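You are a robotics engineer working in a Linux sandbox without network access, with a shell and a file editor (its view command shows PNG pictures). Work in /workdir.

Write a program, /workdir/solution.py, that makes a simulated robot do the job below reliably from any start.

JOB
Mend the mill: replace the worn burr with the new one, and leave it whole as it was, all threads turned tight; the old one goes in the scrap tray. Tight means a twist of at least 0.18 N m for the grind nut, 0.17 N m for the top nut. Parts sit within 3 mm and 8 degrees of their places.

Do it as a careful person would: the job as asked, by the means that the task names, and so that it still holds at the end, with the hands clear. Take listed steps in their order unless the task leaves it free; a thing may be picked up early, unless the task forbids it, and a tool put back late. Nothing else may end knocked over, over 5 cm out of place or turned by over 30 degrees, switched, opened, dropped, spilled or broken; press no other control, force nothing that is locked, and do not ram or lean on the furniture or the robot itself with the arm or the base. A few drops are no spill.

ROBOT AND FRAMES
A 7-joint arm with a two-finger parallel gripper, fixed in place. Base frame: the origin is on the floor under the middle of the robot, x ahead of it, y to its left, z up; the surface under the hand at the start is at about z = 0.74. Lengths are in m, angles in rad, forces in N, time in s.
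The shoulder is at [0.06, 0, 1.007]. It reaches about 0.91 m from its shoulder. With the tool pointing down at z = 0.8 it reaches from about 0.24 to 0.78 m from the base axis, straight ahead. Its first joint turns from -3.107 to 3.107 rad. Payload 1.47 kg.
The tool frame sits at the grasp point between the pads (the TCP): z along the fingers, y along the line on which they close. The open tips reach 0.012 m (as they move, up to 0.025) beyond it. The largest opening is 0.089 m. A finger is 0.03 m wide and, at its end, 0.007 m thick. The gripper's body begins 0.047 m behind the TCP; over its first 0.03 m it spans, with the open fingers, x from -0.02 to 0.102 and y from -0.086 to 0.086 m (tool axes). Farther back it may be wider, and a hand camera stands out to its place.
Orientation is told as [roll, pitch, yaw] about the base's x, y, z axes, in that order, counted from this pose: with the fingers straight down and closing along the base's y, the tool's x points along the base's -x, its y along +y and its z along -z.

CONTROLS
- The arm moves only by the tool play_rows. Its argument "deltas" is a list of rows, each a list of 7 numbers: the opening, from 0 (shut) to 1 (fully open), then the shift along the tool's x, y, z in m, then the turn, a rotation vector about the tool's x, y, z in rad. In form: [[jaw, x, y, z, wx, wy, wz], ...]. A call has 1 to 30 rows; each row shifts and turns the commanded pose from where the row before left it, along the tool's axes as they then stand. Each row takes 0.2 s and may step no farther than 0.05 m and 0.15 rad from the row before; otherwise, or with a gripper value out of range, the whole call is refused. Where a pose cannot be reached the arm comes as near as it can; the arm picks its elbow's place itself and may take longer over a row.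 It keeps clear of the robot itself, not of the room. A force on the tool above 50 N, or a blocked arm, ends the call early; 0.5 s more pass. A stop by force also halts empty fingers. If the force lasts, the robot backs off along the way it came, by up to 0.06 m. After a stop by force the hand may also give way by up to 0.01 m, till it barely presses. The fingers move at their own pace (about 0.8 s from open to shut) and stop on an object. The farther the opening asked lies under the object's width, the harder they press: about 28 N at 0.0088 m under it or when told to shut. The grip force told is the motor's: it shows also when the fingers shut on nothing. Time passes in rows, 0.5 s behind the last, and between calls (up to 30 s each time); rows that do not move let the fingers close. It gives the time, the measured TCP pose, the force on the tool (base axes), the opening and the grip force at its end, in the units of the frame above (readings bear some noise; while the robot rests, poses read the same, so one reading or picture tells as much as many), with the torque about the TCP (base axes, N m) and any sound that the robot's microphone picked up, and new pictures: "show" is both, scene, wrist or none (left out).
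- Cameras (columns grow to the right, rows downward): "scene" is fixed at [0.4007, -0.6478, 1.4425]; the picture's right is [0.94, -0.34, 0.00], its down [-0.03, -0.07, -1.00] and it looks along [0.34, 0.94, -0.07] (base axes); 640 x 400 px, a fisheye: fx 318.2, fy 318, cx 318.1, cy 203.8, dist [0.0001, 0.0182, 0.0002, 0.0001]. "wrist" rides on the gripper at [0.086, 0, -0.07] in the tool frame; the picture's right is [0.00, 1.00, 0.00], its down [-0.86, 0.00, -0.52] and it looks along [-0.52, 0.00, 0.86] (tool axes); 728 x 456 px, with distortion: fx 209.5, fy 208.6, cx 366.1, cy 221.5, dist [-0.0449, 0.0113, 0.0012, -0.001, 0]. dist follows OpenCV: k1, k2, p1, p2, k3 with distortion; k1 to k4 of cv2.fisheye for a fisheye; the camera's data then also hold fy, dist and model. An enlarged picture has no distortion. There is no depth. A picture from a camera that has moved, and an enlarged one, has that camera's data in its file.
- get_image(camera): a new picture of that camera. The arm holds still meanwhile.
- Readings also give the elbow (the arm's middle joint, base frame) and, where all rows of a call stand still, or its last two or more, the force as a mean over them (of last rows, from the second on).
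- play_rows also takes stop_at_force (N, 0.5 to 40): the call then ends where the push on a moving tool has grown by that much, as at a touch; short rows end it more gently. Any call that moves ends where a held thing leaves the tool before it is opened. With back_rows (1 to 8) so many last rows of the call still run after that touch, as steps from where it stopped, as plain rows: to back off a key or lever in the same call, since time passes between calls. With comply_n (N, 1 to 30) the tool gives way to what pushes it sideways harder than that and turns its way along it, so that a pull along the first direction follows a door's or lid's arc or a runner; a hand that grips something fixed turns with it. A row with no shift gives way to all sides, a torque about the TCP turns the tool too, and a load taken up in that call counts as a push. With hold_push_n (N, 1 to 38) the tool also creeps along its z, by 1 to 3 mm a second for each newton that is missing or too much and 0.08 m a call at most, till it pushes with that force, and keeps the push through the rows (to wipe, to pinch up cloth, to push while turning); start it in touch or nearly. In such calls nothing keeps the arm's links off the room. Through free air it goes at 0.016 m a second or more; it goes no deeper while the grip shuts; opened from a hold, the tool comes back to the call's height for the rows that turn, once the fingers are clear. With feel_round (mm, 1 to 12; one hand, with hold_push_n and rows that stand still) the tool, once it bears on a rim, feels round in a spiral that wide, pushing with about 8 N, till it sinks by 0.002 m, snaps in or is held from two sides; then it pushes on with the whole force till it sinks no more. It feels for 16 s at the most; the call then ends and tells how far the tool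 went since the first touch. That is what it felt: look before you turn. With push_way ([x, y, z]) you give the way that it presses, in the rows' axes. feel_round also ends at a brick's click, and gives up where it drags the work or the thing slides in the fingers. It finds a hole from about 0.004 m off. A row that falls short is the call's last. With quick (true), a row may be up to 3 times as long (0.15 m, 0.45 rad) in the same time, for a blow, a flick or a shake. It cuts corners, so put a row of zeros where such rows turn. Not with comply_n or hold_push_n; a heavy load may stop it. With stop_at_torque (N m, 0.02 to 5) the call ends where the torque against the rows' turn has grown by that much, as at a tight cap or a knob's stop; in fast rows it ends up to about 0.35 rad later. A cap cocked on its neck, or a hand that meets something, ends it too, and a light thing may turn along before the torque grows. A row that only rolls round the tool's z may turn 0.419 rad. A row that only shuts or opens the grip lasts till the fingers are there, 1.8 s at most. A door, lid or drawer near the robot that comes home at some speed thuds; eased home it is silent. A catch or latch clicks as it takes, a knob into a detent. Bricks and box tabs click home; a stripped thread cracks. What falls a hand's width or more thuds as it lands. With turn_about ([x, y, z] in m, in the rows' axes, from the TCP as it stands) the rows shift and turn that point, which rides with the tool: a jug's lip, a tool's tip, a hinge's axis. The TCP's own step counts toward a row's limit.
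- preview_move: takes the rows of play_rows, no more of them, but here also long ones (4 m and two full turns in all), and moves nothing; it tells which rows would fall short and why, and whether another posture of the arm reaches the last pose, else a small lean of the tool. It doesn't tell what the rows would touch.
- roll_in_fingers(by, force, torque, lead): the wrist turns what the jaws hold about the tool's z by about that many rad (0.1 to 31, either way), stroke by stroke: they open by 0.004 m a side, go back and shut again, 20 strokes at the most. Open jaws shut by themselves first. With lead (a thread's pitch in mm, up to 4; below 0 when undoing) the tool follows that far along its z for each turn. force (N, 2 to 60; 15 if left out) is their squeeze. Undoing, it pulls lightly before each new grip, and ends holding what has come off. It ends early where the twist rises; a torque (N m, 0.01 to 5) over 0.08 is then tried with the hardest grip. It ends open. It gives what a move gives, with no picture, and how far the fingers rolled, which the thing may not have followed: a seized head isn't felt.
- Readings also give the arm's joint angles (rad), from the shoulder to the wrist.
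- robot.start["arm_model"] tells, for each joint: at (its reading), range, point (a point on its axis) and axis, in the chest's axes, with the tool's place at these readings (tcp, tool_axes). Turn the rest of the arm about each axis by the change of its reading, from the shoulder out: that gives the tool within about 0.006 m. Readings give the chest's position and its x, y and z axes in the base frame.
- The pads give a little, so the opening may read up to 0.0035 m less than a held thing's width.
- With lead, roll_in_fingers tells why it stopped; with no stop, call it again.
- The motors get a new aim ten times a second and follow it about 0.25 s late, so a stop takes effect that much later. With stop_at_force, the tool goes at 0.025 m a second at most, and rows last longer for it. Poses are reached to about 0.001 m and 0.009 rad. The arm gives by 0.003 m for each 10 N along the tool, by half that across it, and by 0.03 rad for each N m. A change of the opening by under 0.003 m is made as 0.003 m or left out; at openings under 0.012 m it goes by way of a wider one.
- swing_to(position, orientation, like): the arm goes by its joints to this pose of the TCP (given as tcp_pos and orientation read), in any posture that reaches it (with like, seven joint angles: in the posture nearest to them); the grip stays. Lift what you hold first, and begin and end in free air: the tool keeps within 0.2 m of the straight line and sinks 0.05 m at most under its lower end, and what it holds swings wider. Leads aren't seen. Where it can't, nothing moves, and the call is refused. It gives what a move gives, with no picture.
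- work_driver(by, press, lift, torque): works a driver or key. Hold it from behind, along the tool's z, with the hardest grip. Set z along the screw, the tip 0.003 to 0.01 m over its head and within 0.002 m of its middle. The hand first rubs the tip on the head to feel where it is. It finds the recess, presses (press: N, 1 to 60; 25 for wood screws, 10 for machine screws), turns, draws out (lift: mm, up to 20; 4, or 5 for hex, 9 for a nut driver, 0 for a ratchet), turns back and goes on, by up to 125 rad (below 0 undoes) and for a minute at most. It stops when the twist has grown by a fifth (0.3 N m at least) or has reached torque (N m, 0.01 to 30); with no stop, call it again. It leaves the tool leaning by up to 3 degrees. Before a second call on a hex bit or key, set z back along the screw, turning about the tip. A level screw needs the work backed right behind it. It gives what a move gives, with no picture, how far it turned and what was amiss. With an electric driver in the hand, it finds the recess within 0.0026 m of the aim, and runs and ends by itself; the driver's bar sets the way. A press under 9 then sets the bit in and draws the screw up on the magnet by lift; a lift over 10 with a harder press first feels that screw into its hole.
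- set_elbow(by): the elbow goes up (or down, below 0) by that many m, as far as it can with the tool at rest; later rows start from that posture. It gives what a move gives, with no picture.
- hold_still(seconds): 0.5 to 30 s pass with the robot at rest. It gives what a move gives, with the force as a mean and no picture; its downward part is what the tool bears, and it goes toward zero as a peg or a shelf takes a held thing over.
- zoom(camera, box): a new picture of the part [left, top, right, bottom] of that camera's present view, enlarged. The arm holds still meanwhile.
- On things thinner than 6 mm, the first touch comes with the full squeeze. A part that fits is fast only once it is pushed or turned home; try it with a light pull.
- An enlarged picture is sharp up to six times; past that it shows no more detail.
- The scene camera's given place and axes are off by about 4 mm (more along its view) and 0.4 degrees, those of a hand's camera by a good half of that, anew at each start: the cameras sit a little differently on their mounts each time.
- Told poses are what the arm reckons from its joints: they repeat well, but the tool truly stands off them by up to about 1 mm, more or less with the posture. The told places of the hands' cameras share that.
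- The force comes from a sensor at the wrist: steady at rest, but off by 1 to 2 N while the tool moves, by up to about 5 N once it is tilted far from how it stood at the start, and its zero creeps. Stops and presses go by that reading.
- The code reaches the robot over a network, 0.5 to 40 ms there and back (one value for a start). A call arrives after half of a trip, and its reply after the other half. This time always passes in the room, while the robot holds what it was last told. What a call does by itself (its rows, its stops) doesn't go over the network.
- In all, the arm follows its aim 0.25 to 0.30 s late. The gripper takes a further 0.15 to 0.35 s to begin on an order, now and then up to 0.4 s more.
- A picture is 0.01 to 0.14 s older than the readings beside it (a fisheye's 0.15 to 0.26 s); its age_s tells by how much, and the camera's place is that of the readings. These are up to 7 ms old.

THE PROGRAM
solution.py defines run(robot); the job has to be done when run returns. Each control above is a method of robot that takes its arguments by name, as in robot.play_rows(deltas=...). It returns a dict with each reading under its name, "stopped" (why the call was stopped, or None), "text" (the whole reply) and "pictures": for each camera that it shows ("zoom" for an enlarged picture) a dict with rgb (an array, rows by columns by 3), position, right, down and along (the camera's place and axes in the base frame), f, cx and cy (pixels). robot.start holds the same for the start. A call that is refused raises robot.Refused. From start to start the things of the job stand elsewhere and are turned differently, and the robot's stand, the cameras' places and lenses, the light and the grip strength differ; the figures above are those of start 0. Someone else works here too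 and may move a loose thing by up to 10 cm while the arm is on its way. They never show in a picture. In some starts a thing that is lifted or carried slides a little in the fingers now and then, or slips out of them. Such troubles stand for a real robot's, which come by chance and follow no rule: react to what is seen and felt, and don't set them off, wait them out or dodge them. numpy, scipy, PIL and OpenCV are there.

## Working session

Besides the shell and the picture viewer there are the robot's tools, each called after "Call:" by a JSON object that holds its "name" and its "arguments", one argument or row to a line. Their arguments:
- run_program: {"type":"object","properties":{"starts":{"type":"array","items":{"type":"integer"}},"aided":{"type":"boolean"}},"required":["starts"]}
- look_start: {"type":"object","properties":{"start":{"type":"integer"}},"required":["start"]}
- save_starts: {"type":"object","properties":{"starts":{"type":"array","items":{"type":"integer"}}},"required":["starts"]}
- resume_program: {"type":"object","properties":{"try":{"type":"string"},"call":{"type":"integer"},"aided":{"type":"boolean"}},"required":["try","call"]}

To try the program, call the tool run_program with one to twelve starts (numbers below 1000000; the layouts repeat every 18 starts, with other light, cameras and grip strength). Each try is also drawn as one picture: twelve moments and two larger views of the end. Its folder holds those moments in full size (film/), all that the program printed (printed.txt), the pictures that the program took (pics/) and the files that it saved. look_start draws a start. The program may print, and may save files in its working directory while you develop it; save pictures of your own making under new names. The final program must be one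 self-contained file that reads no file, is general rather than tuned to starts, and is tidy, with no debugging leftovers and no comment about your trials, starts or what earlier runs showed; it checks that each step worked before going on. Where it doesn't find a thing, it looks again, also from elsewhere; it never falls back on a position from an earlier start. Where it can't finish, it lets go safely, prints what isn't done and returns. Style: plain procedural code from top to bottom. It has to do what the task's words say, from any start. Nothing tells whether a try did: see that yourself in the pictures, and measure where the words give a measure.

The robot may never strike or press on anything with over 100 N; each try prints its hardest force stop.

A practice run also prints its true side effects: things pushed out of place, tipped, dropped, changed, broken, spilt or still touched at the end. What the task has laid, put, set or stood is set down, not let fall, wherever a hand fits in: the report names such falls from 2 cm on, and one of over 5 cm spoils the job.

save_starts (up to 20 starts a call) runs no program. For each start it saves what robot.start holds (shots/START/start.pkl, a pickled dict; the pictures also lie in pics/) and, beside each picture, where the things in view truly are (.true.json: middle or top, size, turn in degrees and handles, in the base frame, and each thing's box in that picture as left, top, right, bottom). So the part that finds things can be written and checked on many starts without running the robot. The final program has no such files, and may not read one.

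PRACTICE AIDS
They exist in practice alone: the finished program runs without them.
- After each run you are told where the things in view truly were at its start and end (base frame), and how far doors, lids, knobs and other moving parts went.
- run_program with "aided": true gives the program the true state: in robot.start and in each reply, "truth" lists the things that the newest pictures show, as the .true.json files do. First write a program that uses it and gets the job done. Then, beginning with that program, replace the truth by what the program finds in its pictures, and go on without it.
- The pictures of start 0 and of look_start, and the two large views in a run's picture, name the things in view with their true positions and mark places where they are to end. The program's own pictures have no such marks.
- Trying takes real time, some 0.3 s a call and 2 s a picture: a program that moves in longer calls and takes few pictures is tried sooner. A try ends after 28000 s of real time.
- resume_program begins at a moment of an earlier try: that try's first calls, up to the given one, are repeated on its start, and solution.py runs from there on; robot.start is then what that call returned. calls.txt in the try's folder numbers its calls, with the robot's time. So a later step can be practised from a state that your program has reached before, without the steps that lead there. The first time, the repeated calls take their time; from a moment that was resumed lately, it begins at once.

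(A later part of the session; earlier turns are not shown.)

```bash
cd /workdir; ls; ls src dev runs; cat src/build.sh 2>/dev/null || cat build.sh; cat src/a_head.py
```

```text
__pycache__
dev
pics
runs
shots
solution.py
src
start0
dev:
aided.py
base.py
ds.py
lib.py
mont.py
solution_aided.py
t1.py
t10.py
t11.py
t2.py
t3.py
t4.py
t5.py
t6.py
t7.py
t8.py
t9.py
v0.py

runs:
002_start0
003_start0
004_start0
005_start0
006_start0
007_start0
007_start1
007_start2
007_start3
008_start0
009_start0
010_start0
011_start0
012_start0
013_start0
014_start0
015_start0
016_start0
017_start0
017_start1
017_start10
017_start15
017_start16
017_start2
017_start3
017_start4
017_start5
017_start6
017_start7
017_start8
018_start0

src:
a_head.py
b_see.py
build.sh
c_move.py
d_job.py
names.py
z_dev.py
#!/bin/bash
cd /workdir/src
cat a_head.py b_see.py c_move.py d_job.py > ../solution.py
if [ "$1" != final ]; then cat names.py z_dev.py >> ../solution.py; fi
python -m py_compile ../solution.py && echo built $(wc -l < ../solution.py)
"""Mend the coffee mill: strip its shaft, swap the burr and build the mill up again.

Everything is found with the wrist camera: roughly by its colours, then exactly by
its edges. Poses are 4 x 4 matrices in the base frame. The frame of a part has its
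origin in the middle of its underside, on the axis of its hole, with z up.
"""
from types import SimpleNamespace

import cv2
import numpy as np
from numpy.linalg import inv, norm
from scipy.ndimage import gaussian_filter, gaussian_filter1d, map_coordinates
from scipy.optimize import least_squares
from scipy.spatial.transform import Rotation

TABLE = 0.74
RIM = TABLE + 0.125         # the hopper's rim
SHAFT_TOP = TABLE + 0.182
HOVER = TABLE + 0.29        # height of the empty hand between two places
CARRY = TABLE + 0.20        # height of a held part's underside between two places
SHOULDER = np.array([0.06, 0, 1.007])
REACH = 0.635               # of the wrist from the shoulder, with a margin
FULL_OPENING = 0.089
STROKE = 4.1                # the turn that the wrist gives a nut with one grip
DOWN = np.diag([1.0, -1.0, -1.0, 1.0])

state = SimpleNamespace()


class Failed(Exception):
    """A step cannot be done."""


class Slipped(Exception):
    """The held part has left the fingers."""


# ---------------------------------------------------------------- geometry

def motion(shift=(0, 0, 0), turn=(0, 0, 0)):
    matrix = np.eye(4)
    matrix[:3, :3] = Rotation.from_rotvec(turn).as_matrix()
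    matrix[:3, 3] = shift
    return matrix


def level(xy, z, yaw=0.0):
    return motion([xy[0], xy[1], z], [0, 0, yaw])


def raised(pose, by):
    return motion([0, 0, by]) @ pose


def turned(pose, turn, pivot):
    """The pose turned by a rotation vector about a point, both in the base frame."""
    return motion(pivot, turn) @ motion(-np.asarray(pivot)) @ pose


def transform(pose, points):
    return np.asarray(points) @ pose[:3, :3].T + pose[:3, 3]


def wrap(angle):
    return (angle + np.pi) % (2 * np.pi) - np.pi


def heading(angle):
    return np.array([np.cos(angle), np.sin(angle)])


def yaw_of(pose):
    return np.arctan2(pose[1, 0], pose[0, 0])


def xy_of(pose):
    return pose[:2, 3].copy()


def azimuth(xy):
    return np.arctan2(xy[1] - SHOULDER[1], xy[0] - SHOULDER[0])


def ring(radius, z, count=16, x=0.0):
    """Points of a level circle, each followed by its outward normal."""
    angles = np.arange(count) * 2 * np.pi / count
    normals = np.stack([np.cos(angles), np.sin(angles), 0 * angles], axis=1)
    return np.hstack([normals * radius + [x, 0, z], normals])


def rails(x0, x1, y, z, count=12):
    """Points of two level lines along x, at +y and -y, with their outward normals."""
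    return np.array([[x, side * y, z, 0, side, 0]
                     for side in (1, -1) for x in np.linspace(x0, x1, count)])


def ends(x, y, z, count=4):
    """Points of two level lines across x, at +x and -x, with their outward normals."""
    return rails(-y, y, x, z, count)[:, [1, 0, 2, 4, 3, 5]]


# ---------------------------------------------------------------- the things
# look: colours that points show (weight above 0) or do not show (below 0).
# edges: outlines for the exact fit. seat: height of the underside on the mill.
# hold: height of the TCP over the underside. thread: rise of a nut till it is free.

MILL_LOOK = [("light", 0.8, ring(0.053, 0, 48)), ("light", -0.8, ring(0.060, 0, 48)),
             ("grey", 0.2, ring(0.045, 0)), ("dark", 0.3, ring(0.068, -0.04, 24)),
             ("wood", 0.4, ring(0.15, -0.125, 24)), ("brass", 0.2, ring(0.008, 0.04, 8))]
RIM_EDGES = ring(0.057, 0, 120)
PINS_LOOK = [("pale", 1, np.vstack([ring(0.001, 0.010, 4, x) for x in (-0.066, 0.066)])),
             ("dark", 1, np.vstack([ring(0.006, 0.006, 8, x) for x in (-0.066, 0.066)])),
             ("dark", 1, np.vstack([rails(x, 1.7 * x, 0.008, 0.006) for x in (-0.03, 0.03)]))]
PIN_EDGES = np.vstack([ring(0.003, 0.0095, 24, x) for x in (-0.066, 0.066)])
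ARM_LOOK = [("brown", 1, ring(0.006, 0.026, 8, 0.086)), ("red", -1, ring(0.006, 0.026, 8, 0.086)),
            ("pale", 1, rails(0.025, 0.065, 0.003, 0.005))]
ARM_EDGES = rails(0.022, 0.068, 0.007, 0.005, 20)

TRAY = SimpleNamespace(
    name="scrap tray", symmetry=2, edges=None,
    look=[("red", 1, np.vstack([rails(-0.045, 0.045, 0.037, 0.008), ends(0.047, 0.03, 0.008, 8)])),
          ("red", -1, np.vstack([rails(-0.06, 0.06, 0.054, 0.008), ends(0.064, 0.05, 0.008, 8)]))])
TOP_NUT = SimpleNamespace(
    name="top nut", width=0.025, seat=TABLE + 0.171, hold=0.026, symmetry=0,
    pitch=0.001, thread=0.007, twist=0.17,
    look=[("brass", 1, np.vstack([ring(0.004, 0.010, 6), ring(0.009, 0.010)])),
          ("brass", -0.8, ring(0.017, 0.008)), ("grey", -0.4, ring(0.02, 0.004))],
    edges=ring(0.009, 0.017, 72))
CRANK = SimpleNamespace(
    name="crank", width=0.022, seat=TABLE + 0.159, hold=0.0255, symmetry=1, pitch=0,
    look=[("grey", 0.6, np.vstack([ring(0.008, 0.010, 12), rails(0.015, 0.065, 0.003, 0.005)])),
          ("brown", 0.4, ring(0.005, 0.024, 8, 0.086)),
          ("grey", -1, np.vstack([ring(0.017, 0.008)[3:-2], rails(0.025, 0.07, 0.013, 0.005)]))],
    edges=np.vstack([ring(0.011, 0.012, 48), ring(0.0037, 0.012, 24), ARM_EDGES]))
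GRIND_NUT = SimpleNamespace(
    name="grind nut", width=0.036, seat=TABLE + 0.143, hold=0.0255, symmetry=0,
    pitch=0.0015, thread=0.0095, twist=0.18,
    look=[("brass", 1, np.vstack([ring(0.010, 0.010), ring(0.015, 0.009)])),
          ("brass", -0.8, ring(0.024, 0.006)), ("grey", -0.4, ring(0.026, 0.004))],
    edges=np.vstack([ring(0.018, 0.012, 60), ring(0.00533, 0.012, 36)]))
BRIDGE = SimpleNamespace(
    name="bridge", width=0.022, seat=RIM, hold=0.0255, symmetry=2, pitch=0,
    look=[("grey", 0.8, rails(-0.071, 0.071, 0.007, 0.005, 16)), ("dark", 0.2, ring(0.005, 0.016)),
          ("grey", -0.6, rails(-0.07, 0.07, 0.018, 0.004)), ("grey", -0.4, ends(0.081, 0.008, 0.004))],
    edges=np.vstack([ring(0.011, 0.018, 36), ring(0.0055, 0.018, 36), ends(0.075, 0.008, 0.005, 8),
                     rails(0.022, 0.072, 0.011, 0.005), rails(-0.072, -0.03, 0.011, 0.005)]))
NEW_BURR = SimpleNamespace(
    name="new burr", width=0.021, seat=TABLE + 0.091, hold=0.049, symmetry=0, pitch=0,
    look=[("grey", 0.7, ring(0.013, 0.004)), ("pale", 0.3, ring(0.008, 0.034, 8)),
          ("grey", -1, ring(0.025, 0.010))],
    edges=np.vstack([ring(0.0105, 0.034, 60), ring(0.00545, 0.034, 36)]))
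WORN_BURR = SimpleNamespace(**{
    **vars(NEW_BURR), "name": "worn burr",
    "look": [("rust", 1, np.vstack([ring(0.013, 0.004), ring(0.008, 0.020, 8)])),
             ("rust", -1, ring(0.025, 0.010))]})
PARTS = [TOP_NUT, CRANK, GRIND_NUT, BRIDGE, WORN_BURR, NEW_BURR]
```

```bash
cd /workdir; cat src/b_see.py src/c_move.py
```

```text
# ---------------------------------------------------------------- seeing

def view_of(picture):
    """A picture with its camera, corrected for the way that camera sits on its mount."""
    camera = np.eye(4)
    camera[:3, :3] = Rotation.from_matrix(
        np.transpose([picture["right"], picture["down"], picture["along"]])).as_matrix()
    camera[:3, 3] = picture["position"]
    return SimpleNamespace(
        camera=camera @ state.mount, dist=picture.get("dist"), colours=None,
        focal=np.array([picture["f"], picture.get("fy", picture["f"])]),
        centre=np.array([picture["cx"], picture["cy"]]),
        rgb=cv2.GaussianBlur(np.asarray(picture["rgb"], np.float32), (0, 0), 0.7))


def project(view, points):
    """Pixels of points; those outside the lens's field land far off the picture."""
    local = transform(inv(view.camera), points)
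    x, y = (np.clip(local[..., k] / np.maximum(local[..., 2], 1e-4), -4, 4) for k in (0, 1))
    if view.dist is not None:
        k1, k2, p1, p2 = view.dist[:4]
        r2 = np.minimum(x * x + y * y, 6)
        gain = 1 + k1 * r2 + k2 * r2 * r2
        x, y = (x * gain + 2 * p1 * x * y + p2 * (r2 + 2 * x * x),
                y * gain + 2 * p2 * x * y + p1 * (r2 + 2 * y * y))
    return np.stack([x, y], axis=-1) * view.focal + view.centre


def sample(image, pixels, mode="constant"):
    return map_coordinates(image, [pixels[..., 1], pixels[..., 0]], order=1, mode=mode)


def ramp(values, low, high):
    return np.clip((values - low) / (high - low), 0, 1)


def colours(view):
    """Maps from 0 to 1 of the colours that matter, judged against the table's wood."""
    if view.colours is None:
        red, green, blue = np.log(view.rgb + 12).transpose(2, 0, 1)
        tones = np.stack([green - red, blue - red, (red + green + blue) / 3])
        warm = (abs(tones[0] + 0.25) < 0.2) & (abs(tones[1] + 0.7) < 0.35) & (tones[2] > 3.8)
        wood = np.median(tones[:, warm] if warm.any() else tones.reshape(3, -1), axis=1)
        green, blue, light = tones - wood[:, None, None]
        grey = ramp(blue, 0.24, 0.36) * ramp(green, -0.05, 0.05)
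        dark = grey * ramp(light, -0.35, -0.65)
        red = ramp(green, -0.32, -0.45)
        brown = ramp(green, -0.06, -0.14)
        brass = ramp(blue, -0.10, -0.28) * ramp(green, -0.3, -0.18)
        view.colours = dict(grey=grey, dark=dark, pale=grey - dark, red=red, brown=brown,
                            rust=brown - red, brass=brass, light=np.clip(light, -1.2, 0),
                            wood=1 - np.max([grey, brown, brass], axis=0))
    return view.colours


def match(views, look, around, z, half, yaws=(0.0,), cell=0.002):
    """Where within half of around a thing standing at height z looks most like look.

    Returns the pose and its score (about 1 for a full match), a mean over the views.
    """
    margin = int(max(norm(points[:, :2], axis=1).max() for _, _, points in look) / cell) + 2
    size = 2 * int(half / cell) + 1
    axis = (np.arange(size + 2 * margin) - margin - size // 2) * cell
    x, y = np.meshgrid(around[0] + axis, around[1] + axis, indexing="ij")
    scores = np.zeros((len(yaws), size, size), np.float32)
    for colour, weight, points in look:
        for height in np.unique(points[:, 2]):
            plane = np.stack([x, y, np.full_like(x, z + height)], axis=-1)
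            layer = np.mean([sample(colours(view)[colour], project(view, plane))
                             for view in views], axis=0) * weight / len(points)
            for score, yaw in zip(scores, yaws):
                shifts = transform(level((0, 0), 0, yaw), points[points[:, 2] == height, :3])
                for i, j in np.round(shifts[:, :2] / cell).astype(int) + margin:
                    score += layer[i:i + size, j:j + size]
    smooth = scores + gaussian_filter(scores, 2, mode=("wrap", "nearest", "nearest"))
    k, i, j = np.unravel_index(smooth.argmax(), scores.shape)
    return level(around + axis[[i + margin, j + margin]], z, yaws[k]), float(scores[k, i, j])


def find_edges(view, points, normals, reach, darkening):
    """The strongest edge within reach of each point along its normal, and its contrast.

    With darkening, only edges count that get darker along the normal.
    """
    offsets = np.linspace(-reach, reach, 33)
    pixels = project(view, points[:, None] + normals[:, None] * offsets[:, None])
    profile = np.stack([sample(view.rgb[..., k], pixels, "nearest") for k in range(3)], axis=-1)
    slope = gaussian_filter1d(profile, 1.5, axis=1, order=1, mode="nearest")
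    slope = -slope.sum(axis=-1) if darkening else norm(slope, axis=-1)
    peak = np.clip(slope.argmax(axis=1), 1, 31)
    rows = np.arange(len(points))
    before, top, after = (slope[rows, peak + k] for k in (-1, 0, 1))
    fraction = np.clip(0.5 * (before - after) / np.minimum(before - 2 * top + after, -1e-6), -1, 1)
    step = profile[rows, np.minimum(peak + 6, 32)] - profile[rows, np.maximum(peak - 6, 0)]
    contrast = norm(step, axis=1) / (norm(profile[rows, peak], axis=1) + 30)
    seen = ((pixels > 1) & (pixels < np.array(view.rgb.shape[1::-1]) - 2)).all(axis=(1, 2))
    found = points + normals * (offsets[peak] + fraction * reach / 16)[:, None]
    return found, contrast * seen * (abs(peak - 16) < 15)


def fit(view, edges, start, slack, reach=0.003, darkening=False):
    """Move a pose from start till its edges lie on those of the picture.

    slack is how far it may well be off: three shifts and three turns in its own axes.
    Returns the pose and the share of the edges that the picture bears out.
    """
    eye = view.camera[:3, 3]
    pixel = norm(start[:3, 3] - eye) / view.focal[0]
    change = np.zeros(6)

    def moved(change):
        return start @ motion(*np.split(change * slack, 2))

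    def misfit(change):
        return (planes * (transform(moved(change), edges[:, :3]) - eye)).sum(axis=1)

    def residuals(change):
        return np.concatenate([weights * np.arcsinh(misfit(change) / scale), change])

    for width in (reach, reach / 2, reach / 4, reach / 4):
        width = max(width, 4 * pixel)
        pose = moved(change)
        normals = edges[:, 3:] @ pose[:3, :3].T
        found, contrast = find_edges(view, transform(pose, edges[:, :3]), normals, width, darkening)
        planes = np.cross(found - eye, np.cross(pose[:3, 2], normals))
        planes /= norm(planes, axis=1, keepdims=True)
        scale = width / 10
        weights = ramp(contrast, 0.02, 0.1)
        for _ in range(4):
            change = least_squares(residuals, change, method="lm", max_nfev=20).x
            weights = ramp(contrast, 0.02, 0.1) / np.hypot(1, (misfit(change) / scale / 2) ** 2)
    close = abs(misfit(change)) < max(0.00015, 0.7 * pixel)
    return moved(change), float(np.mean(close & (contrast > 0.04)))


def best_fit(view, edges, starts, slack, reach=0.003):
    return max((fit(view, edges, start, slack, reach) for start in starts), key=lambda f: f[1])


def look():
    """A whole picture from the wrist; it is kept, as it shows where the table is bare."""
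    view = view_of(state.robot.get_image(camera="wrist")["pictures"]["wrist"])
    state.views.append(view)
    return view


def zoom(pose, edges, margin):
    """An enlarged picture of edges that are expected at pose."""
    lens = SimpleNamespace(**{**vars(state.lens), "camera": measured() @ state.lens.camera})
    points = transform(pose, edges[:, :3])
    pixels = project(lens, points[:, None] + ring(margin, 0, 8)[:, :3]).reshape(-1, 2)
    size = np.array(lens.rgb.shape[1::-1])
    low, high = np.clip(pixels.min(axis=0), 0, size), np.clip(pixels.max(axis=0), 0, size)
    half = np.maximum((high - low) / 2, 38)
    middle = np.clip((low + high) / 2, half, size - half)
    box = [int(value) for value in (*(middle - half), *(middle + half))]
    return view_of(state.robot.zoom(camera="wrist", box=box)["pictures"]["zoom"])


def bare(points, views):
    """For each point, whether some view sees the bare table through it."""
    return np.any([sample(colours(view)["wood"], project(view, points)) > 0.5
                   for view in views], axis=0)


# ---------------------------------------------------------------- moving
# The hand's yaw is the way its camera side faces. state.aim is the commanded pose.

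def measured():
    pose = motion(state.reading["tcp_pos"])
    pose[:3, :3] = Rotation.from_euler("xyz", state.reading["orientation"]).as_matrix()
    return pose @ motion(turn=[0, np.pi, 0])


def lean_and_yaw(hand):
    """The hand's lean from straight down, as a rotation vector, and its yaw."""
    axis = np.cross([0, 0, -1], hand[:3, 2])
    lean = axis / max(norm(axis), 1e-9) * np.arctan2(norm(axis), -hand[2, 2])
    return lean, yaw_of(motion(turn=-lean) @ hand)


def stretch(hand):
    """How far the arm has to reach from its shoulder for this pose."""
    wrist = hand[:3, 3] - 0.247 * hand[:3, 2] - SHOULDER
    return np.hypot(wrist @ hand[:3, 2], norm(np.cross(wrist, hand[:3, 2])) - 0.076)


def outward(xy, angle):
    """The rotation vector that swings the fingers away from the robot."""
    return angle * np.array([np.sin(azimuth(xy)), -np.cos(azimuth(xy)), 0])


def within_reach(hand, pivot):
    """The pose, leant outward about pivot as far as the arm needs to get there."""
    for angle in np.arange(0, 0.8, 0.02):
        leant = turned(hand, outward(pivot, angle), pivot)
        if stretch(leant) < REACH:
            break
    return leant


def play(poses, openings, **stops):
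    """Go through the poses, one row each. Returns whether the call was cut short."""
    rows, aim = [], state.aim
    for pose, opening in zip(poses, np.broadcast_to(openings, len(poses))):
        step = inv(aim) @ pose
        # The robot takes rows to four decimals; what is left over goes into the next row.
        row = np.round([*step[:3, 3], *Rotation.from_matrix(step[:3, :3]).as_rotvec()], 4)
        aim = aim @ motion(row[:3], row[3:])
        rows.append([float(opening / FULL_OPENING), *row.tolist()])
        state.opening = opening
    state.reading = state.robot.play_rows(deltas=rows, **stops)
    stopped = bool(state.reading["stopped"])
    if stopped and "stop_at_force" in stops:
        way = aim[:3, 3] - state.aim[:3, 3]
        share = (measured() - state.aim)[:3, 3] @ way / max(way @ way, 1e-12)
        aim = motion(share * way) @ state.aim
    elif stopped:
        aim = measured()
    if norm((aim - measured())[:3, 3]) > 0.006:
        aim, stopped = measured(), True
    state.aim = aim
    if state.held and state.opening == 0 and state.reading["finger_gap"] < 0.012:
        raise Slipped(f"the {state.held.name} has slipped out of the fingers")
    return stopped


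def move(target, opening=None, step=0.04, **stops):
    """Go straight to target, turning the way the wrist allows. Returns whether it stopped short."""
    start = state.aim
    (lean0, yaw0), (lean1, yaw1) = lean_and_yaw(start), lean_and_yaw(target)
    wrist = state.reading["joint angles"][6] + wrap(azimuth(xy_of(target)) - azimuth(xy_of(start)))
    turn = wrap(yaw1 - yaw0)
    if abs(turn) > 0.3:
        turn = wrist - wrap(wrist - turn)
    shift = (target - start)[:3, 3]
    count = int(max(norm(shift) / step, np.hypot(turn, norm(lean1 - lean0)) / 0.14)) + 1
    poses = [motion(start[:3, 3] + share * shift, lean0 + share * (lean1 - lean0))
             @ motion(turn=[0, 0, yaw0 + share * turn]) @ DOWN
             for share in np.arange(1, count + 1) / count]
    opening = state.opening if opening is None else opening
    return any(play(poses[k:k + 30], opening, **stops) for k in range(0, count, 30))


def travel(target, opening=None):
    """A move through free air, where nothing may stop the hand."""
    if move(target, opening):
        raise Failed("the arm was stopped on its way")


def swing(hand):
    """Take this pose with the elbow up and the wrist unwound. Returns whether that was allowed."""
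    bearing = azimuth(xy_of(hand))
    angles = Rotation.from_matrix((hand @ motion(turn=[0, np.pi, 0]))[:3, :3]).as_euler("xyz")
    like = [bearing, 0, 0, 1.5, 0, 1.5, wrap(bearing - lean_and_yaw(hand)[1])]
    try:
        state.reading = state.robot.swing_to(
            position=hand[:3, 3].tolist(), orientation=angles.tolist(),
            like=[float(angle) for angle in like])
    except state.robot.Refused:
        return False
    state.aim = measured() if state.reading["stopped"] else hand
    return not state.reading["stopped"]


def fly(hand, opening=None):
    """Rise to the height of this pose, then go across to it."""
    rise = hand[2, 3] - state.aim[2, 3]
    if rise > 0.005:
        above = raised(state.aim, rise)
        travel(within_reach(above, above[:3, 3]))
    travel(within_reach(hand, hand[:3, 3]), opening)


def hover(xy, yaw, opening=FULL_OPENING):
    """Bring the empty hand high over a place."""
    fly(level(xy, HOVER, yaw) @ DOWN, opening)
    swing(state.aim)


def rolls(start, angle, sink=0.0, step=0.41):
    """Poses that roll the hand about its own axis, clockwise as seen from above."""
    count = int(abs(angle) / step - 1e-6) + 1
    return [start @ motion([0, 0, sink * k / count], [0, 0, angle * k / count])
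            for k in range(1, count + 1)]


def let_go(part):
    """Open the fingers a little and draw them back from the part."""
    state.held = None
    play([state.aim], part.width + 0.014)
    move(state.aim @ motion([0, 0, -0.045]), step=0.02)
```

```bash
cd /workdir; cat src/d_job.py; cat src/names.py src/z_dev.py
```

```text
# ---------------------------------------------------------------- finding the mill

def fit_rim(view, start, reach=0.004):
    return fit(view, RIM_EDGES, start, [0.005, 0.005, 0.005, 1e-4, 1e-4, 1e-6], reach, True)


def find_mill():
    """Look over the table, further and further to the sides, till the hopper shows."""
    ahead = azimuth(xy_of(state.aim))
    for side in (0, 0.7, -0.7, 1.4, -1.4, 2.1, -2.1):
        way = heading(ahead + side)
        spot = SHOULDER[:2] + 0.45 * way
        lookout = level(spot, TABLE + 0.43, ahead + side) @ DOWN
        if not swing(turned(lookout, outward(spot, 0.35), lookout[:3, 3])):
            continue
        guess, score = match([look()], MILL_LOOK, spot + 0.1 * way, RIM, 0.5, cell=0.003)
        if score > 0.8:
            rim, support = fit_rim(zoom(guess, RIM_EDGES, 0.02), guess, 0.006)
            if support > 0.45:
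                state.mill = level(xy_of(rim), RIM)
                return
    raise Failed("the mill was not found")


def study_mill():
    """See the mill from four sides.

    The hopper's rim must come out at one place from all of them, which tells how the
    camera sits on its mount. Returns the crank's angle on the mill.
    """
    views, sightings = [], []
    for wrist in (2.3, 0.77, -0.77, -2.3):
        hover(xy_of(state.mill), azimuth(xy_of(state.mill)) - wrist)
        guess, _ = match([look()], MILL_LOOK, xy_of(state.mill), RIM, 0.13)
        views.append(zoom(guess, RIM_EDGES, 0.04))
        rim, support = fit_rim(views[-1], guess)
        if support < 0.5:
            raise Failed("the mill's hopper is not clearly seen")
        sightings.append((views[-1].camera, transform(inv(views[-1].camera), rim[:3, 3])))
        state.mill = level(xy_of(rim), RIM)

    def misfit(values):
        mount = motion(values[2:5] * 0.003, values[5:] * 0.004)
        rim = [*(xy_of(state.mill) + values[:2] * 0.001), RIM]
        return np.concatenate([(transform(camera @ mount, seen) - rim) / 0.0003
                               for camera, seen in sightings] + [values[2:]])

    solution = least_squares(misfit, np.zeros(8))
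    if abs(solution.fun[:12]).max() > 5:
        return study_mill_again()
    state.mount = motion(solution.x[2:5] * 0.003, solution.x[5:] * 0.004)
    for view in views + state.views:
        view.camera = view.camera @ state.mount
    state.mill = level(xy_of(state.mill) + solution.x[:2] * 0.001, RIM)
    measure_mill_yaw(views, np.arange(0, np.pi, 0.01))
    return crank_angle(views)


def measure_mill_yaw(views, yaws):
    """Update the mill's yaw from the two pins that carry the bridge."""
    rough, score = match(views, PINS_LOOK, xy_of(state.mill), RIM, 0, yaws, 0.0007)
    if score < 1.3:
        return
    slack = [0.002, 0.002, 0.002, 1e-4, 1e-4, 0.03]
    fits = [fit(view, np.vstack([RIM_EDGES, PIN_EDGES]), rough, slack, 0.002, True)[0]
            for view in views]
    state.mill = state.mill @ motion(turn=[0, 0, np.median(
        [yaw_of(inv(state.mill) @ pose) for pose in fits])])


def measure_mill(with_yaw=False):
    """Update where the mill stands. Returns how far that is from where it was thought to be."""
    before = xy_of(state.mill)
    view = zoom(state.mill, RIM_EDGES, 0.02)
    rim, support = fit_rim(view, state.mill)
    if support < 0.3:
        guess, _ = match([look()], MILL_LOOK, before, RIM, 0.13)
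        view = zoom(guess, RIM_EDGES, 0.02)
        rim, support = fit_rim(view, guess)
    if support < 0.3:
        return np.inf
    state.mill = level(xy_of(rim), RIM, yaw_of(state.mill))
    if with_yaw:
        measure_mill_yaw([view], yaw_of(state.mill) + np.arange(-0.7, 0.7, 0.01))
    return norm(xy_of(rim) - before)


def crank_angle(views):
    """The angle from the mill's x axis to the arm of the crank on its shaft."""
    rough, score = match(views, ARM_LOOK, xy_of(state.mill), CRANK.seat, 0,
                         np.arange(0, 2 * np.pi, 0.02), 0.001)
    slack = [1e-4, 1e-4, 0.001, 1e-4, 0.01, 0.1]
    pose, support = max((fit(view, ARM_EDGES, rough, slack, 0.004) for view in views),
                        key=lambda found: found[1])
    if score < 1.0 or support < 0.4:
        raise Failed("the crank is not seen on the mill")
    return yaw_of(inv(state.mill) @ pose)


# ---------------------------------------------------------------- finding loose things

def yaws_of(thing):
    return np.arange(0, 2 * np.pi / thing.symmetry, 0.07) if thing.symmetry else [0.0]


def sight(part, expected, starts, slack):
    """The exact pose of a part that is near expected, or None.

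    starts are shifts from expected, in its own axes, from which the fit is tried.
    """
    view = zoom(expected, part.edges, 0.014)
    slack = [*slack, 0.1 if part.symmetry else 1e-6]
    pose, support = max((fit(view, part.edges, expected @ motion(start), slack) for start in starts),
                        key=lambda found: found[1])
    return pose if support > 0.45 else None


def sight_lying(part, expected):
    starts = [[x, y, 0] for x in (0, -0.003, 0.003) for y in (0, -0.003, 0.003)]
    return sight(part, expected, starts, [0.005, 0.005, 0.001, 0.005, 0.01])


def sight_on_shaft(part, expected):
    starts = [[0, 0, z] for z in (0, -0.003, 0.003)]
    return sight(part, expected, starts, [0.001, 0.001, 0.004, 0.01, 0.03])


def search(thing):
    """Find a thing on the table: first where it is thought to be, then round about."""
    last = xy_of(thing.pose)
    lookouts = [(last, 0), (last, 1.6), (last, -1.6)] + [
        (last + distance * heading(angle), 0)
        for distance in (0.2, 0.4) for angle in np.arange(6) * np.pi / 3]
    for spot, twist in lookouts:
        if not 0.25 < norm(spot - SHOULDER[:2]) < 0.85:
            continue
        if state.held:
            carry(spot, azimuth(spot) + twist)
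        else:
            hover(spot, azimuth(spot) + twist)
        pose, score = match([look()], thing.look, spot, TABLE, 0.17, yaws_of(thing))
        if score > 0.6 and thing.edges is not None:
            pose = sight_lying(thing, pose)
        if score > 0.6 and pose is not None:
            if thing.symmetry == 2 and abs(yaw_of(inv(thing.pose) @ pose)) > np.pi / 2:
                pose = pose @ motion(turn=[0, 0, np.pi])
            thing.pose = pose
            return
    raise Failed(f"the {thing.name} was not found")


def free_spot(part):
    """A bare place within easy reach, near the mill but well clear of everything."""
    axis = np.arange(-0.6, 0.6, 0.01)
    spots = np.stack(np.meshgrid(axis, axis), axis=-1) + xy_of(state.mill)
    free = bare(np.dstack([spots, np.full(spots.shape[:2], TABLE)]), state.views)
    room = cv2.distanceTransform(free.astype(np.uint8), cv2.DIST_L2, 5) * 0.01
    for other in PARTS + [TRAY]:
        if other is not part:
            for point in transform(other.pose, other.look[0][2][:, :3]):
                room = np.minimum(room, norm(spots - point[:2], axis=-1))
    from_mill = norm(spots - xy_of(state.mill), axis=-1)
    from_robot = norm(spots - SHOULDER[:2], axis=-1)
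    merit = np.minimum(room, 0.13) - 0.1 * from_mill
    merit[(from_mill < 0.24) | (from_robot < 0.3) | (from_robot > 0.6)] = -1
    best = np.unravel_index(merit.argmax(), merit.shape)
    if room[best] < 0.06:
        raise Failed(f"there is no room on the table for the {part.name}")
    return spots[best]


# ---------------------------------------------------------------- gripping and carrying

def grip_of(part, pitch=0.0):
    """The part's pose in the hand for a grip from above, pitched about the closing line."""
    return motion([0, 0, 0.02], [0, pitch, 0]) @ motion(
        [0, 0, part.hold - 0.02 + 0.012 * abs(np.sin(pitch))]) @ DOWN


def measure_grip(part):
    """Update how the part sits in the fingers, where it may have slid."""
    starts = [[0, 0, z] for z in (0, -0.004, 0.004, -0.008)] + [[-0.005, 0, 0], [0.005, 0, 0]]
    pose = sight(part, measured() @ state.grip, starts, [0.004, 0.001, 0.004, 0.005, 0.02])
    if pose is not None:
        state.grip = inv(measured()) @ pose
        part.pose = pose
    return pose is not None


def close_on(part, grip):
    """Shut the fingers. Returns whether they hold the part."""
    play([state.aim], 0)
    state.grip = grip
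    if abs(state.reading["finger_gap"] - part.width) < 0.003 and measure_grip(part):
        state.held = part
        return True
    let_go(part)
    return False


def carry(xy, yaw):
    """Bring the held part upright over a place, clear above the mill."""
    fly(level(xy, CARRY, yaw) @ inv(state.grip))


def hand_points(margin):
    """Points on the hand's body, in the tool frame, moved outward by margin."""
    x0, x1, y = -0.04 - margin, 0.102 + margin, 0.086 + margin
    outline = [[x, side * y] for x in np.linspace(x0 + 0.02, x1, 7) for side in (1, -1)]
    outline += [[x, side] for x in (x0, x1) for side in np.linspace(-0.7 * y, 0.7 * y, 7)]
    return np.array([[*point, z] for point in outline for z in (margin / 2 - 0.047, -0.08)])


def choose_grip(part):
    """The turn about the part's axis and the grip that leave the hand the most room."""
    turns = (0, np.pi) if part.symmetry else np.arange(24) * np.pi / 12
    body = np.vstack([hand_points(margin) for margin in (-0.03, -0.015, 0, 0.015)])
    fingers = np.array([[x, side * (part.width / 2 + y), 0.02]
                        for x in (-0.012, 0, 0.012) for y in (0.012, 0.02) for side in (1, -1)])
    choices = []
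    for turn in turns:
        for pitch in np.arange(-0.6, 0.61, 0.05):
            hand = level(xy_of(part.pose), part.pose[2, 3], yaw_of(part.pose) + turn)
            hand = hand @ inv(grip_of(part, pitch))
            if stretch(hand) < REACH:
                choices.append((turn, pitch, hand))
    if not choices:
        raise Failed(f"the {part.name} is out of reach")
    least = min(abs(pitch) for _, pitch, _ in choices)
    choices = [choice for choice in choices if abs(choice[1]) < 1.5 * least + 0.01]
    hands = np.array([hand for _, _, hand in choices])
    cost = (1 - bare(np.array([transform(hand, body) for hand in hands]), state.views).mean(axis=1)
            - 0.5 * bare(np.array([transform(hand, fingers) for hand in hands]),
                         state.views[-1:]).mean(axis=1))
    cost += [0.01 * abs(wrap(azimuth(xy_of(hand)) - yaw_of(hand))) for hand in hands]
    if part.symmetry == 1:
        cost += [0.05 * (turn != 0) for turn, _, _ in choices]
    turn, pitch, _ = choices[cost.argmin()]
    return turn, pitch


def pick_up(part):
    """Take a part from the table, looking at it till the fingers are round it."""
    for _ in range(6):
        search(part)
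        turn, pitch = choose_grip(part)
        grip = grip_of(part, pitch)
        part.pose = part.pose @ motion(turn=[0, 0, 0 if part.symmetry == 1 else turn])
        turn = turn if part.symmetry == 1 else 0
        grip = grip @ motion(turn=[0, 0, turn])

        def grasp():
            return level(xy_of(part.pose), TABLE, yaw_of(part.pose)) @ inv(grip)

        hover(xy_of(grasp()), lean_and_yaw(grasp())[1], part.width + 0.02)
        above = raised(grasp(), 0.045)
        if move(within_reach(raised(above, 0.08), above[:3, 3])) or move(above):
            continue
        seen = sight_lying(part, part.pose)
        if seen is None:
            continue
        part.pose = seen
        move(raised(grasp(), 0.04))
        blocked = move(grasp(), step=0.005, stop_at_force=5)
        if state.aim[2, 3] > grasp()[2, 3] + 0.003 or sight_lying(part, part.pose) is None:
            move(above, step=0.02)
            continue
        if not close_on(part, grip):
            continue
        move(raised(state.aim, 0.04), step=0.012)
        if abs(pitch) < 0.01:
            return
        park(part)
    raise Failed(f"the {part.name} could not be picked up")


def set_down(part, xy, z, yaw):
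    """Lower the held part till it touches, and let go."""
    measure_grip(part)
    hand = within_reach(level(xy, z, yaw) @ inv(state.grip), [*xy, z])
    move(within_reach(raised(hand, 0.1), hand[:3, 3] + [0, 0, 0.1]))
    move(raised(hand, 0.03))
    return hand


def touch_down(part, hand):
    move(raised(hand, -0.015), step=0.004, stop_at_force=3)
    part.pose = measured() @ state.grip
    let_go(part)


def park(part):
    """Set the held part down on a free spot of the table."""
    spot = free_spot(part)
    yaw = yaw_of(state.aim @ state.grip) if part.symmetry else azimuth(spot)
    carry(spot, yaw)
    touch_down(part, set_down(part, spot, TABLE, yaw))


# ---------------------------------------------------------------- work on the shaft

def on_axis(z, yaw):
    return level(xy_of(state.mill), z, yaw)


def wrist_yaw(wrist):
    """The hand's yaw over the mill with the wrist joint at this angle."""
    return azimuth(xy_of(state.mill)) - wrist


def grip_on_shaft(part, yaw):
    """Come down round a part on the shaft and grip it."""
    for _ in range(4):
        hover(xy_of(state.mill), yaw, part.width + 0.014)
        if measure_mill(with_yaw=True) > 0.003:
            continue
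        seen = sight_on_shaft(part, on_axis(part.pose[2, 3], yaw))
        hand = on_axis(part.pose[2, 3], yaw) @ inv(grip_of(part))
        travel(raised(hand, max(SHAFT_TOP + 0.04 - hand[2, 3], 0.03)))
        if measure_mill() > 0.003:
            continue
        hand = on_axis(part.pose[2, 3], yaw) @ inv(grip_of(part))
        move(raised(hand, state.aim[2, 3] - hand[2, 3]))
        move(hand, step=0.005, stop_at_force=5)
        if state.aim[2, 3] < hand[2, 3] + 0.002 and close_on(part, grip_of(part)):
            return
    raise Failed(f"the {part.name} could not be gripped on the shaft")


def regrip(nut, wrist):
    """Open, turn the wrist back to this angle and grip the nut anew. Returns the idle torque."""
    turn = wrist - wrap(azimuth(xy_of(state.mill)) - yaw_of(state.aim))
    height = np.clip(nut.pose[2, 3], nut.seat, nut.seat + nut.thread + 0.002)
    play([state.aim], nut.width + 0.011)
    move(on_axis(height, yaw_of(state.aim)) @ inv(grip_of(nut)))
    idle = state.reading["torque"][2]
    poses = rolls(state.aim, turn)
    play(poses + poses[-1:], [state.opening] * len(poses) + [0])
    state.grip = grip_of(nut)
    return idle


def comes_free():
    """Pull lightly; if the held nut does not follow, go back."""
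    start, before = state.aim, state.reading
    play([raised(start, 0.0025)] * 4, 0)
    rise = state.reading["tcp_pos"][2] - before["tcp_pos"][2]
    if rise > 0.0017 and state.reading["force"][2] - state.idle_force > -2:
        return True
    play([start], 0)
    return False


def lift_off(part):
    """Draw the held part up over the shaft's tip. Returns whether it came."""
    for _ in range(3):
        rise = SHAFT_TOP + 0.012 - (state.aim @ state.grip)[2, 3]
        if not move(raised(state.aim, rise), step=0.005, stop_at_force=5):
            return True
    return False


def unscrew(nut):
    lead = STROKE / (2 * np.pi) * nut.pitch
    state.idle_force = state.reading["force"][2]
    for _ in range(20):
        play(rolls(state.aim, -STROKE, -lead), 0)
        measure_grip(nut)
        if nut.pose[2, 3] > nut.seat + nut.thread - 0.003 and comes_free():
            return
        regrip(nut, STROKE / 2)
    let_go(nut)
    raise Failed(f"the {nut.name} does not come off its thread")


def easy_yaw(yaw):
    """Of yaw and its opposite, the one that winds the wrist less over the mill."""
    return min((yaw, yaw + np.pi), key=lambda way: abs(wrap(wrist_yaw(0) - way)))


def take_off(part):
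    """Take the uppermost part off the shaft."""
    if part.pitch:
        yaw = wrist_yaw(STROKE / 2)
    elif part is CRANK:
        hover(xy_of(state.mill), yaw_of(part.pose))
        yaw = yaw_of(state.mill) + crank_angle([zoom(state.mill, RIM_EDGES, 0.05)])
    else:
        yaw = easy_yaw(yaw_of(state.mill))
    grip_on_shaft(part, yaw)
    if part.pitch:
        unscrew(part)
    if not lift_off(part):
        let_go(part)
        raise Failed(f"the {part.name} is stuck on the shaft")


def put_on(part, yaw):
    """Lower the held part over the shaft, down to its seat or to the start of its thread."""
    landing = part.seat + (part.thread if part.pitch else 0)
    for _ in range(5):
        carry(xy_of(state.mill), yaw)
        if measure_mill() > 0.003 or not measure_grip(part):
            continue
        move(on_axis(SHAFT_TOP + 0.004, yaw) @ inv(state.grip))
        for _ in range(4):
            before = state.aim[2, 3]
            move(on_axis(landing - 0.005, yaw) @ inv(state.grip),
                 step=0.003 if part.pitch else 0.005, stop_at_force=4)
            part.pose = measured() @ state.grip
            if abs(part.pose[2, 3] - landing) < 0.002:
                return
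            if before - state.aim[2, 3] < 0.001:
                break
        lift_off(part)
    raise Failed(f"the {part.name} does not go onto the shaft")


def tighten(nut):
    """Turn on in small steps till the twist is well over what is asked."""
    idle = regrip(nut, -1.6)
    twists = []
    while len(twists) < 30 and max(twists, default=0) < nut.twist + 0.1:
        play(rolls(state.aim, 0.1), 0)
        twists.append(state.reading["torque"][2] - idle)
    return max(twists) > nut.twist + 0.04


def screw_on(nut):
    """Run the held nut down its thread and tighten it."""
    lead = STROKE / (2 * np.pi) * nut.pitch
    # The first stroke presses lightly and turns about the shaft, however the nut is held.
    start = raised(state.aim, -0.0015)
    play([raised(turned(start, [0, 0, -STROKE * k / 29], state.mill[:3, 3]), -lead * k / 29)
          for k in range(30)], 0, stop_at_torque=0.15)
    for _ in range(22):
        measure_grip(nut)
        left = nut.pose[2, 3] - nut.seat
        regrip(nut, -STROKE / 2)
        press = 0.001 if left > nut.thread - 0.001 else 0
        poses = rolls(state.aim, STROKE, lead + press, 0.41 if left > 0.002 else 0.2)
        if play(poses, 0, stop_at_torque=0.12) and tighten(nut):
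            return
    let_go(nut)
    raise Failed(f"the {nut.name} does not get tight")


def check_seat(part):
    seen = sight_on_shaft(part, on_axis(part.seat, yaw_of(measured() @ state.grip)))
    if seen is None or abs(seen[2, 3] - part.seat) > 0.002:
        print(f"CHECK {part.name}")


def refit(part, angle=0.0):
    """Fetch a part and fit it to the mill."""
    pick_up(part)
    if part.pitch:
        put_on(part, wrist_yaw(-STROKE / 2))
        screw_on(part)
    else:
        yaw = yaw_of(state.mill) + angle
        put_on(part, yaw if part is CRANK else easy_yaw(yaw))
    let_go(part)
    check_seat(part)


def scrap(burr):
    search(TRAY)
    xy = xy_of(TRAY.pose)
    carry(xy, azimuth(xy))
    touch_down(burr, set_down(burr, xy, TABLE + 0.004, azimuth(xy)))
    hover(xy, azimuth(xy))
    look()


def run(robot):
    state.robot, state.reading = robot, robot.start
    state.aim, state.opening, state.held = measured(), FULL_OPENING, None
    state.mount, state.views = np.eye(4), []
    state.lens = view_of(robot.start["pictures"]["wrist"])
    state.lens.camera = inv(measured()) @ state.lens.camera
    find_mill()
    angle = study_mill()
    for part in PARTS:
        part.pose = on_axis(part.seat, yaw_of(state.mill) + angle * (part is CRANK))
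    for thing in (TRAY, NEW_BURR):
        thing.pose, _ = match(state.views, thing.look, xy_of(state.mill), TABLE, 0.45,
                              yaws_of(thing)[::4], 0.003)
    search(NEW_BURR)
    for part in (TOP_NUT, CRANK, GRIND_NUT, BRIDGE):
        take_off(part)
        park(part)
    take_off(WORN_BURR)
    scrap(WORN_BURR)
    for part in (NEW_BURR, BRIDGE, GRIND_NUT):
        refit(part)
    refit(CRANK, angle)
    refit(TOP_NUT)
    hover(xy_of(state.mill), yaw_of(state.mill) + angle)
    print("crank error", np.degrees(crank_angle([zoom(state.mill, RIM_EDGES, 0.05)]) - angle))
_LOUD='find_mill study_mill search pick_up park take_off grip_on_shaft unscrew put_on screw_on tighten refit scrap'
_QUIET='match sight measure_mill measure_mill_yaw crank_angle free_spot choose_grip measure_grip comes_free lift_off close_on'


# ======== development harness (not part of the final program)
import pickle, time, functools
_D=SimpleNamespace(n=0,depth=0,T={},calls=0,tag='')
def _f(x):
    if isinstance(x,SimpleNamespace): return getattr(x,'name','view')
    if isinstance(x,np.ndarray) and x.shape==(4,4):
        up=x if x[2,2]>0 else x@DOWN
        return f'<{x[0,3]:.4f},{x[1,3]:.4f},{x[2,3]:.4f} y{np.degrees(yaw_of(up)):.1f} t{np.degrees(np.arccos(min(1,up[2,2]))):.1f}>'
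    if isinstance(x,np.ndarray): return str(np.round(x,4).tolist()) if x.size<5 else '..'
    if isinstance(x,tuple): return '('+','.join(_f(y) for y in x)+')'
    if isinstance(x,list): return '..'
    if isinstance(x,(float,np.floating)): return f'{x:.4g}'
    return str(x)
def _log(*a):
    with open('log.txt','a') as f: print(f"{state.reading['time']:6.1f} c{_D.calls:<4d}"+' '*_D.depth,*a,file=f)
def _truth(name):
    t=_D.T.get({'crank':'mill crank','bridge':'bearing bridge','scrap tray':'mill scrap','mill':'hand coffee mill'}.get(name,name))
    if not t: return ''
    c=np.array(t.get('centre',t.get('top')))
    if name=='crank': c[:2]-=0.044*heading(np.radians(t['yaw']))
    return f" truth {np.round(c[:2],4).tolist()} z{t.get('foot_top_z',[0])[0]} y{t['yaw']} t{t.get('tilt')} (v{t['n']})"
def _wrap(name,quiet):
    fn=globals()[name]
    @functools.wraps(fn)
    def g(*a,**k):
        args=','.join(_f(x) for x in a)
        if not quiet: _log('>',name,args); _D.tag=name+'_'+(getattr(a[0],'name','').replace(' ','') if a else '')
        _D.depth+=1; _D.sup=[]
        try: r=fn(*a,**k)
        except Exception as e:
            _D.depth-=1; _log('!',name,repr(e)); raise
        _D.depth-=1
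        if quiet:
            extra=''
            if name=='sight': extra=f' sup {max(_D.sup):.2f} v{_D.n}'+_truth(a[0].name); args=a[0].name
            if name=='measure_mill': extra=f' {_f(state.mill)} sup {np.round(_D.sup,2)} v{_D.n}'+_truth('mill')
            if name=='measure_mill_yaw': extra=' '+_f(state.mill)
            if name=='measure_grip': extra=' grip '+_f(inv(grip_of(a[0]))@state.grip if False else state.grip)
            if name=='match': args=a[1][0][0]+f' v{_D.n}'
            if name=='crank_angle': extra=f' deg {np.degrees(r+yaw_of(state.mill)):.1f} sup {np.round(_D.sup,2)} v{_D.n}'+_truth('crank')
            if name=='comes_free': extra=f" F {state.reading['force']}"
            _log('=',name,args,'->',_f(r)+extra)
        return r
    globals()[name]=g
_fit=fit
def fit(*a,**k):
    r=_fit(*a,**k); _D.sup.append(r[1]); return r
class _Robot:
    def __init__(s,r): s.r=r; s.start=r.start; s.Refused=r.Refused
    def __getattr__(s,name):
        def call(**k):
            try: r=getattr(s.r,name)(**k)
            except s.r.Refused as e: _log('REFUSED',name,str(e)[:200]); raise
            _D.calls+=1
            for key,c in (r.get('pictures') or {}).items():
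                _D.n+=1; c=dict(c); c['png']=cv2.imencode('.png',c.pop('rgb')[...,::-1])[1].tobytes()
                for t in r.get('truth') or []: _D.T[t['name']]={**t,'n':_D.n}
                pickle.dump(dict(tag=_D.tag,cam=c,truth=r.get('truth'),p=state.reading['tcp_pos'],o=state.reading['orientation'],gap=state.reading['finger_gap'],mount=state.mount,mill=getattr(state,'mill',None)),open(f'v{_D.n:03d}_{_D.tag}.pkl','wb'))
            if 'tcp_pos' in r:
                heard=[l for l in r['text'].split('\n') if 'heard' in l or 'reach' in l]
                opts={a:b for a,b in k.items() if a.startswith('stop')}
                with open('moves.txt','a') as f: print(f"{r['time']:6.1f} c{_D.calls} {_D.tag} {name} n{len(k.get('deltas',[]))} {opts} p{r['tcp_pos']} o{r['orientation']} F{r['force']} T{r['torque']} gap{r['finger_gap']} q{r['joint angles']} {(r['stopped'] or '')[:60]} {heard}",file=f)
                if heard or (r['stopped'] and not opts): _log('NOTE',r['stopped'],heard,r['tcp_pos'])
            return r
        return call
for _n in _LOUD.split(): _wrap(_n,False)
for _n in _QUIET.split(): _wrap(_n,True)
_run=run
def run(robot):
    state.reading=robot.start
    try: _run(_Robot(robot))
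    except Exception as e:
        import traceback; _log(traceback.format_exc()); print('EXC',repr(e))
        try:
            state.robot.hold_still(seconds=2); state.held=None
            move(raised(state.aim,max(0,HOVER-state.aim[2,3])),FULL_OPENING); _D.tag='end'; look()
        except Exception as e: pass
    _log('END',*[n+_truth(n) for n in ('mill','crank','top nut','grind nut','bridge','new burr','worn burr','scrap tray')])
```

```bash
cd /workdir/src && ./build.sh
```

```text
built 1034
```

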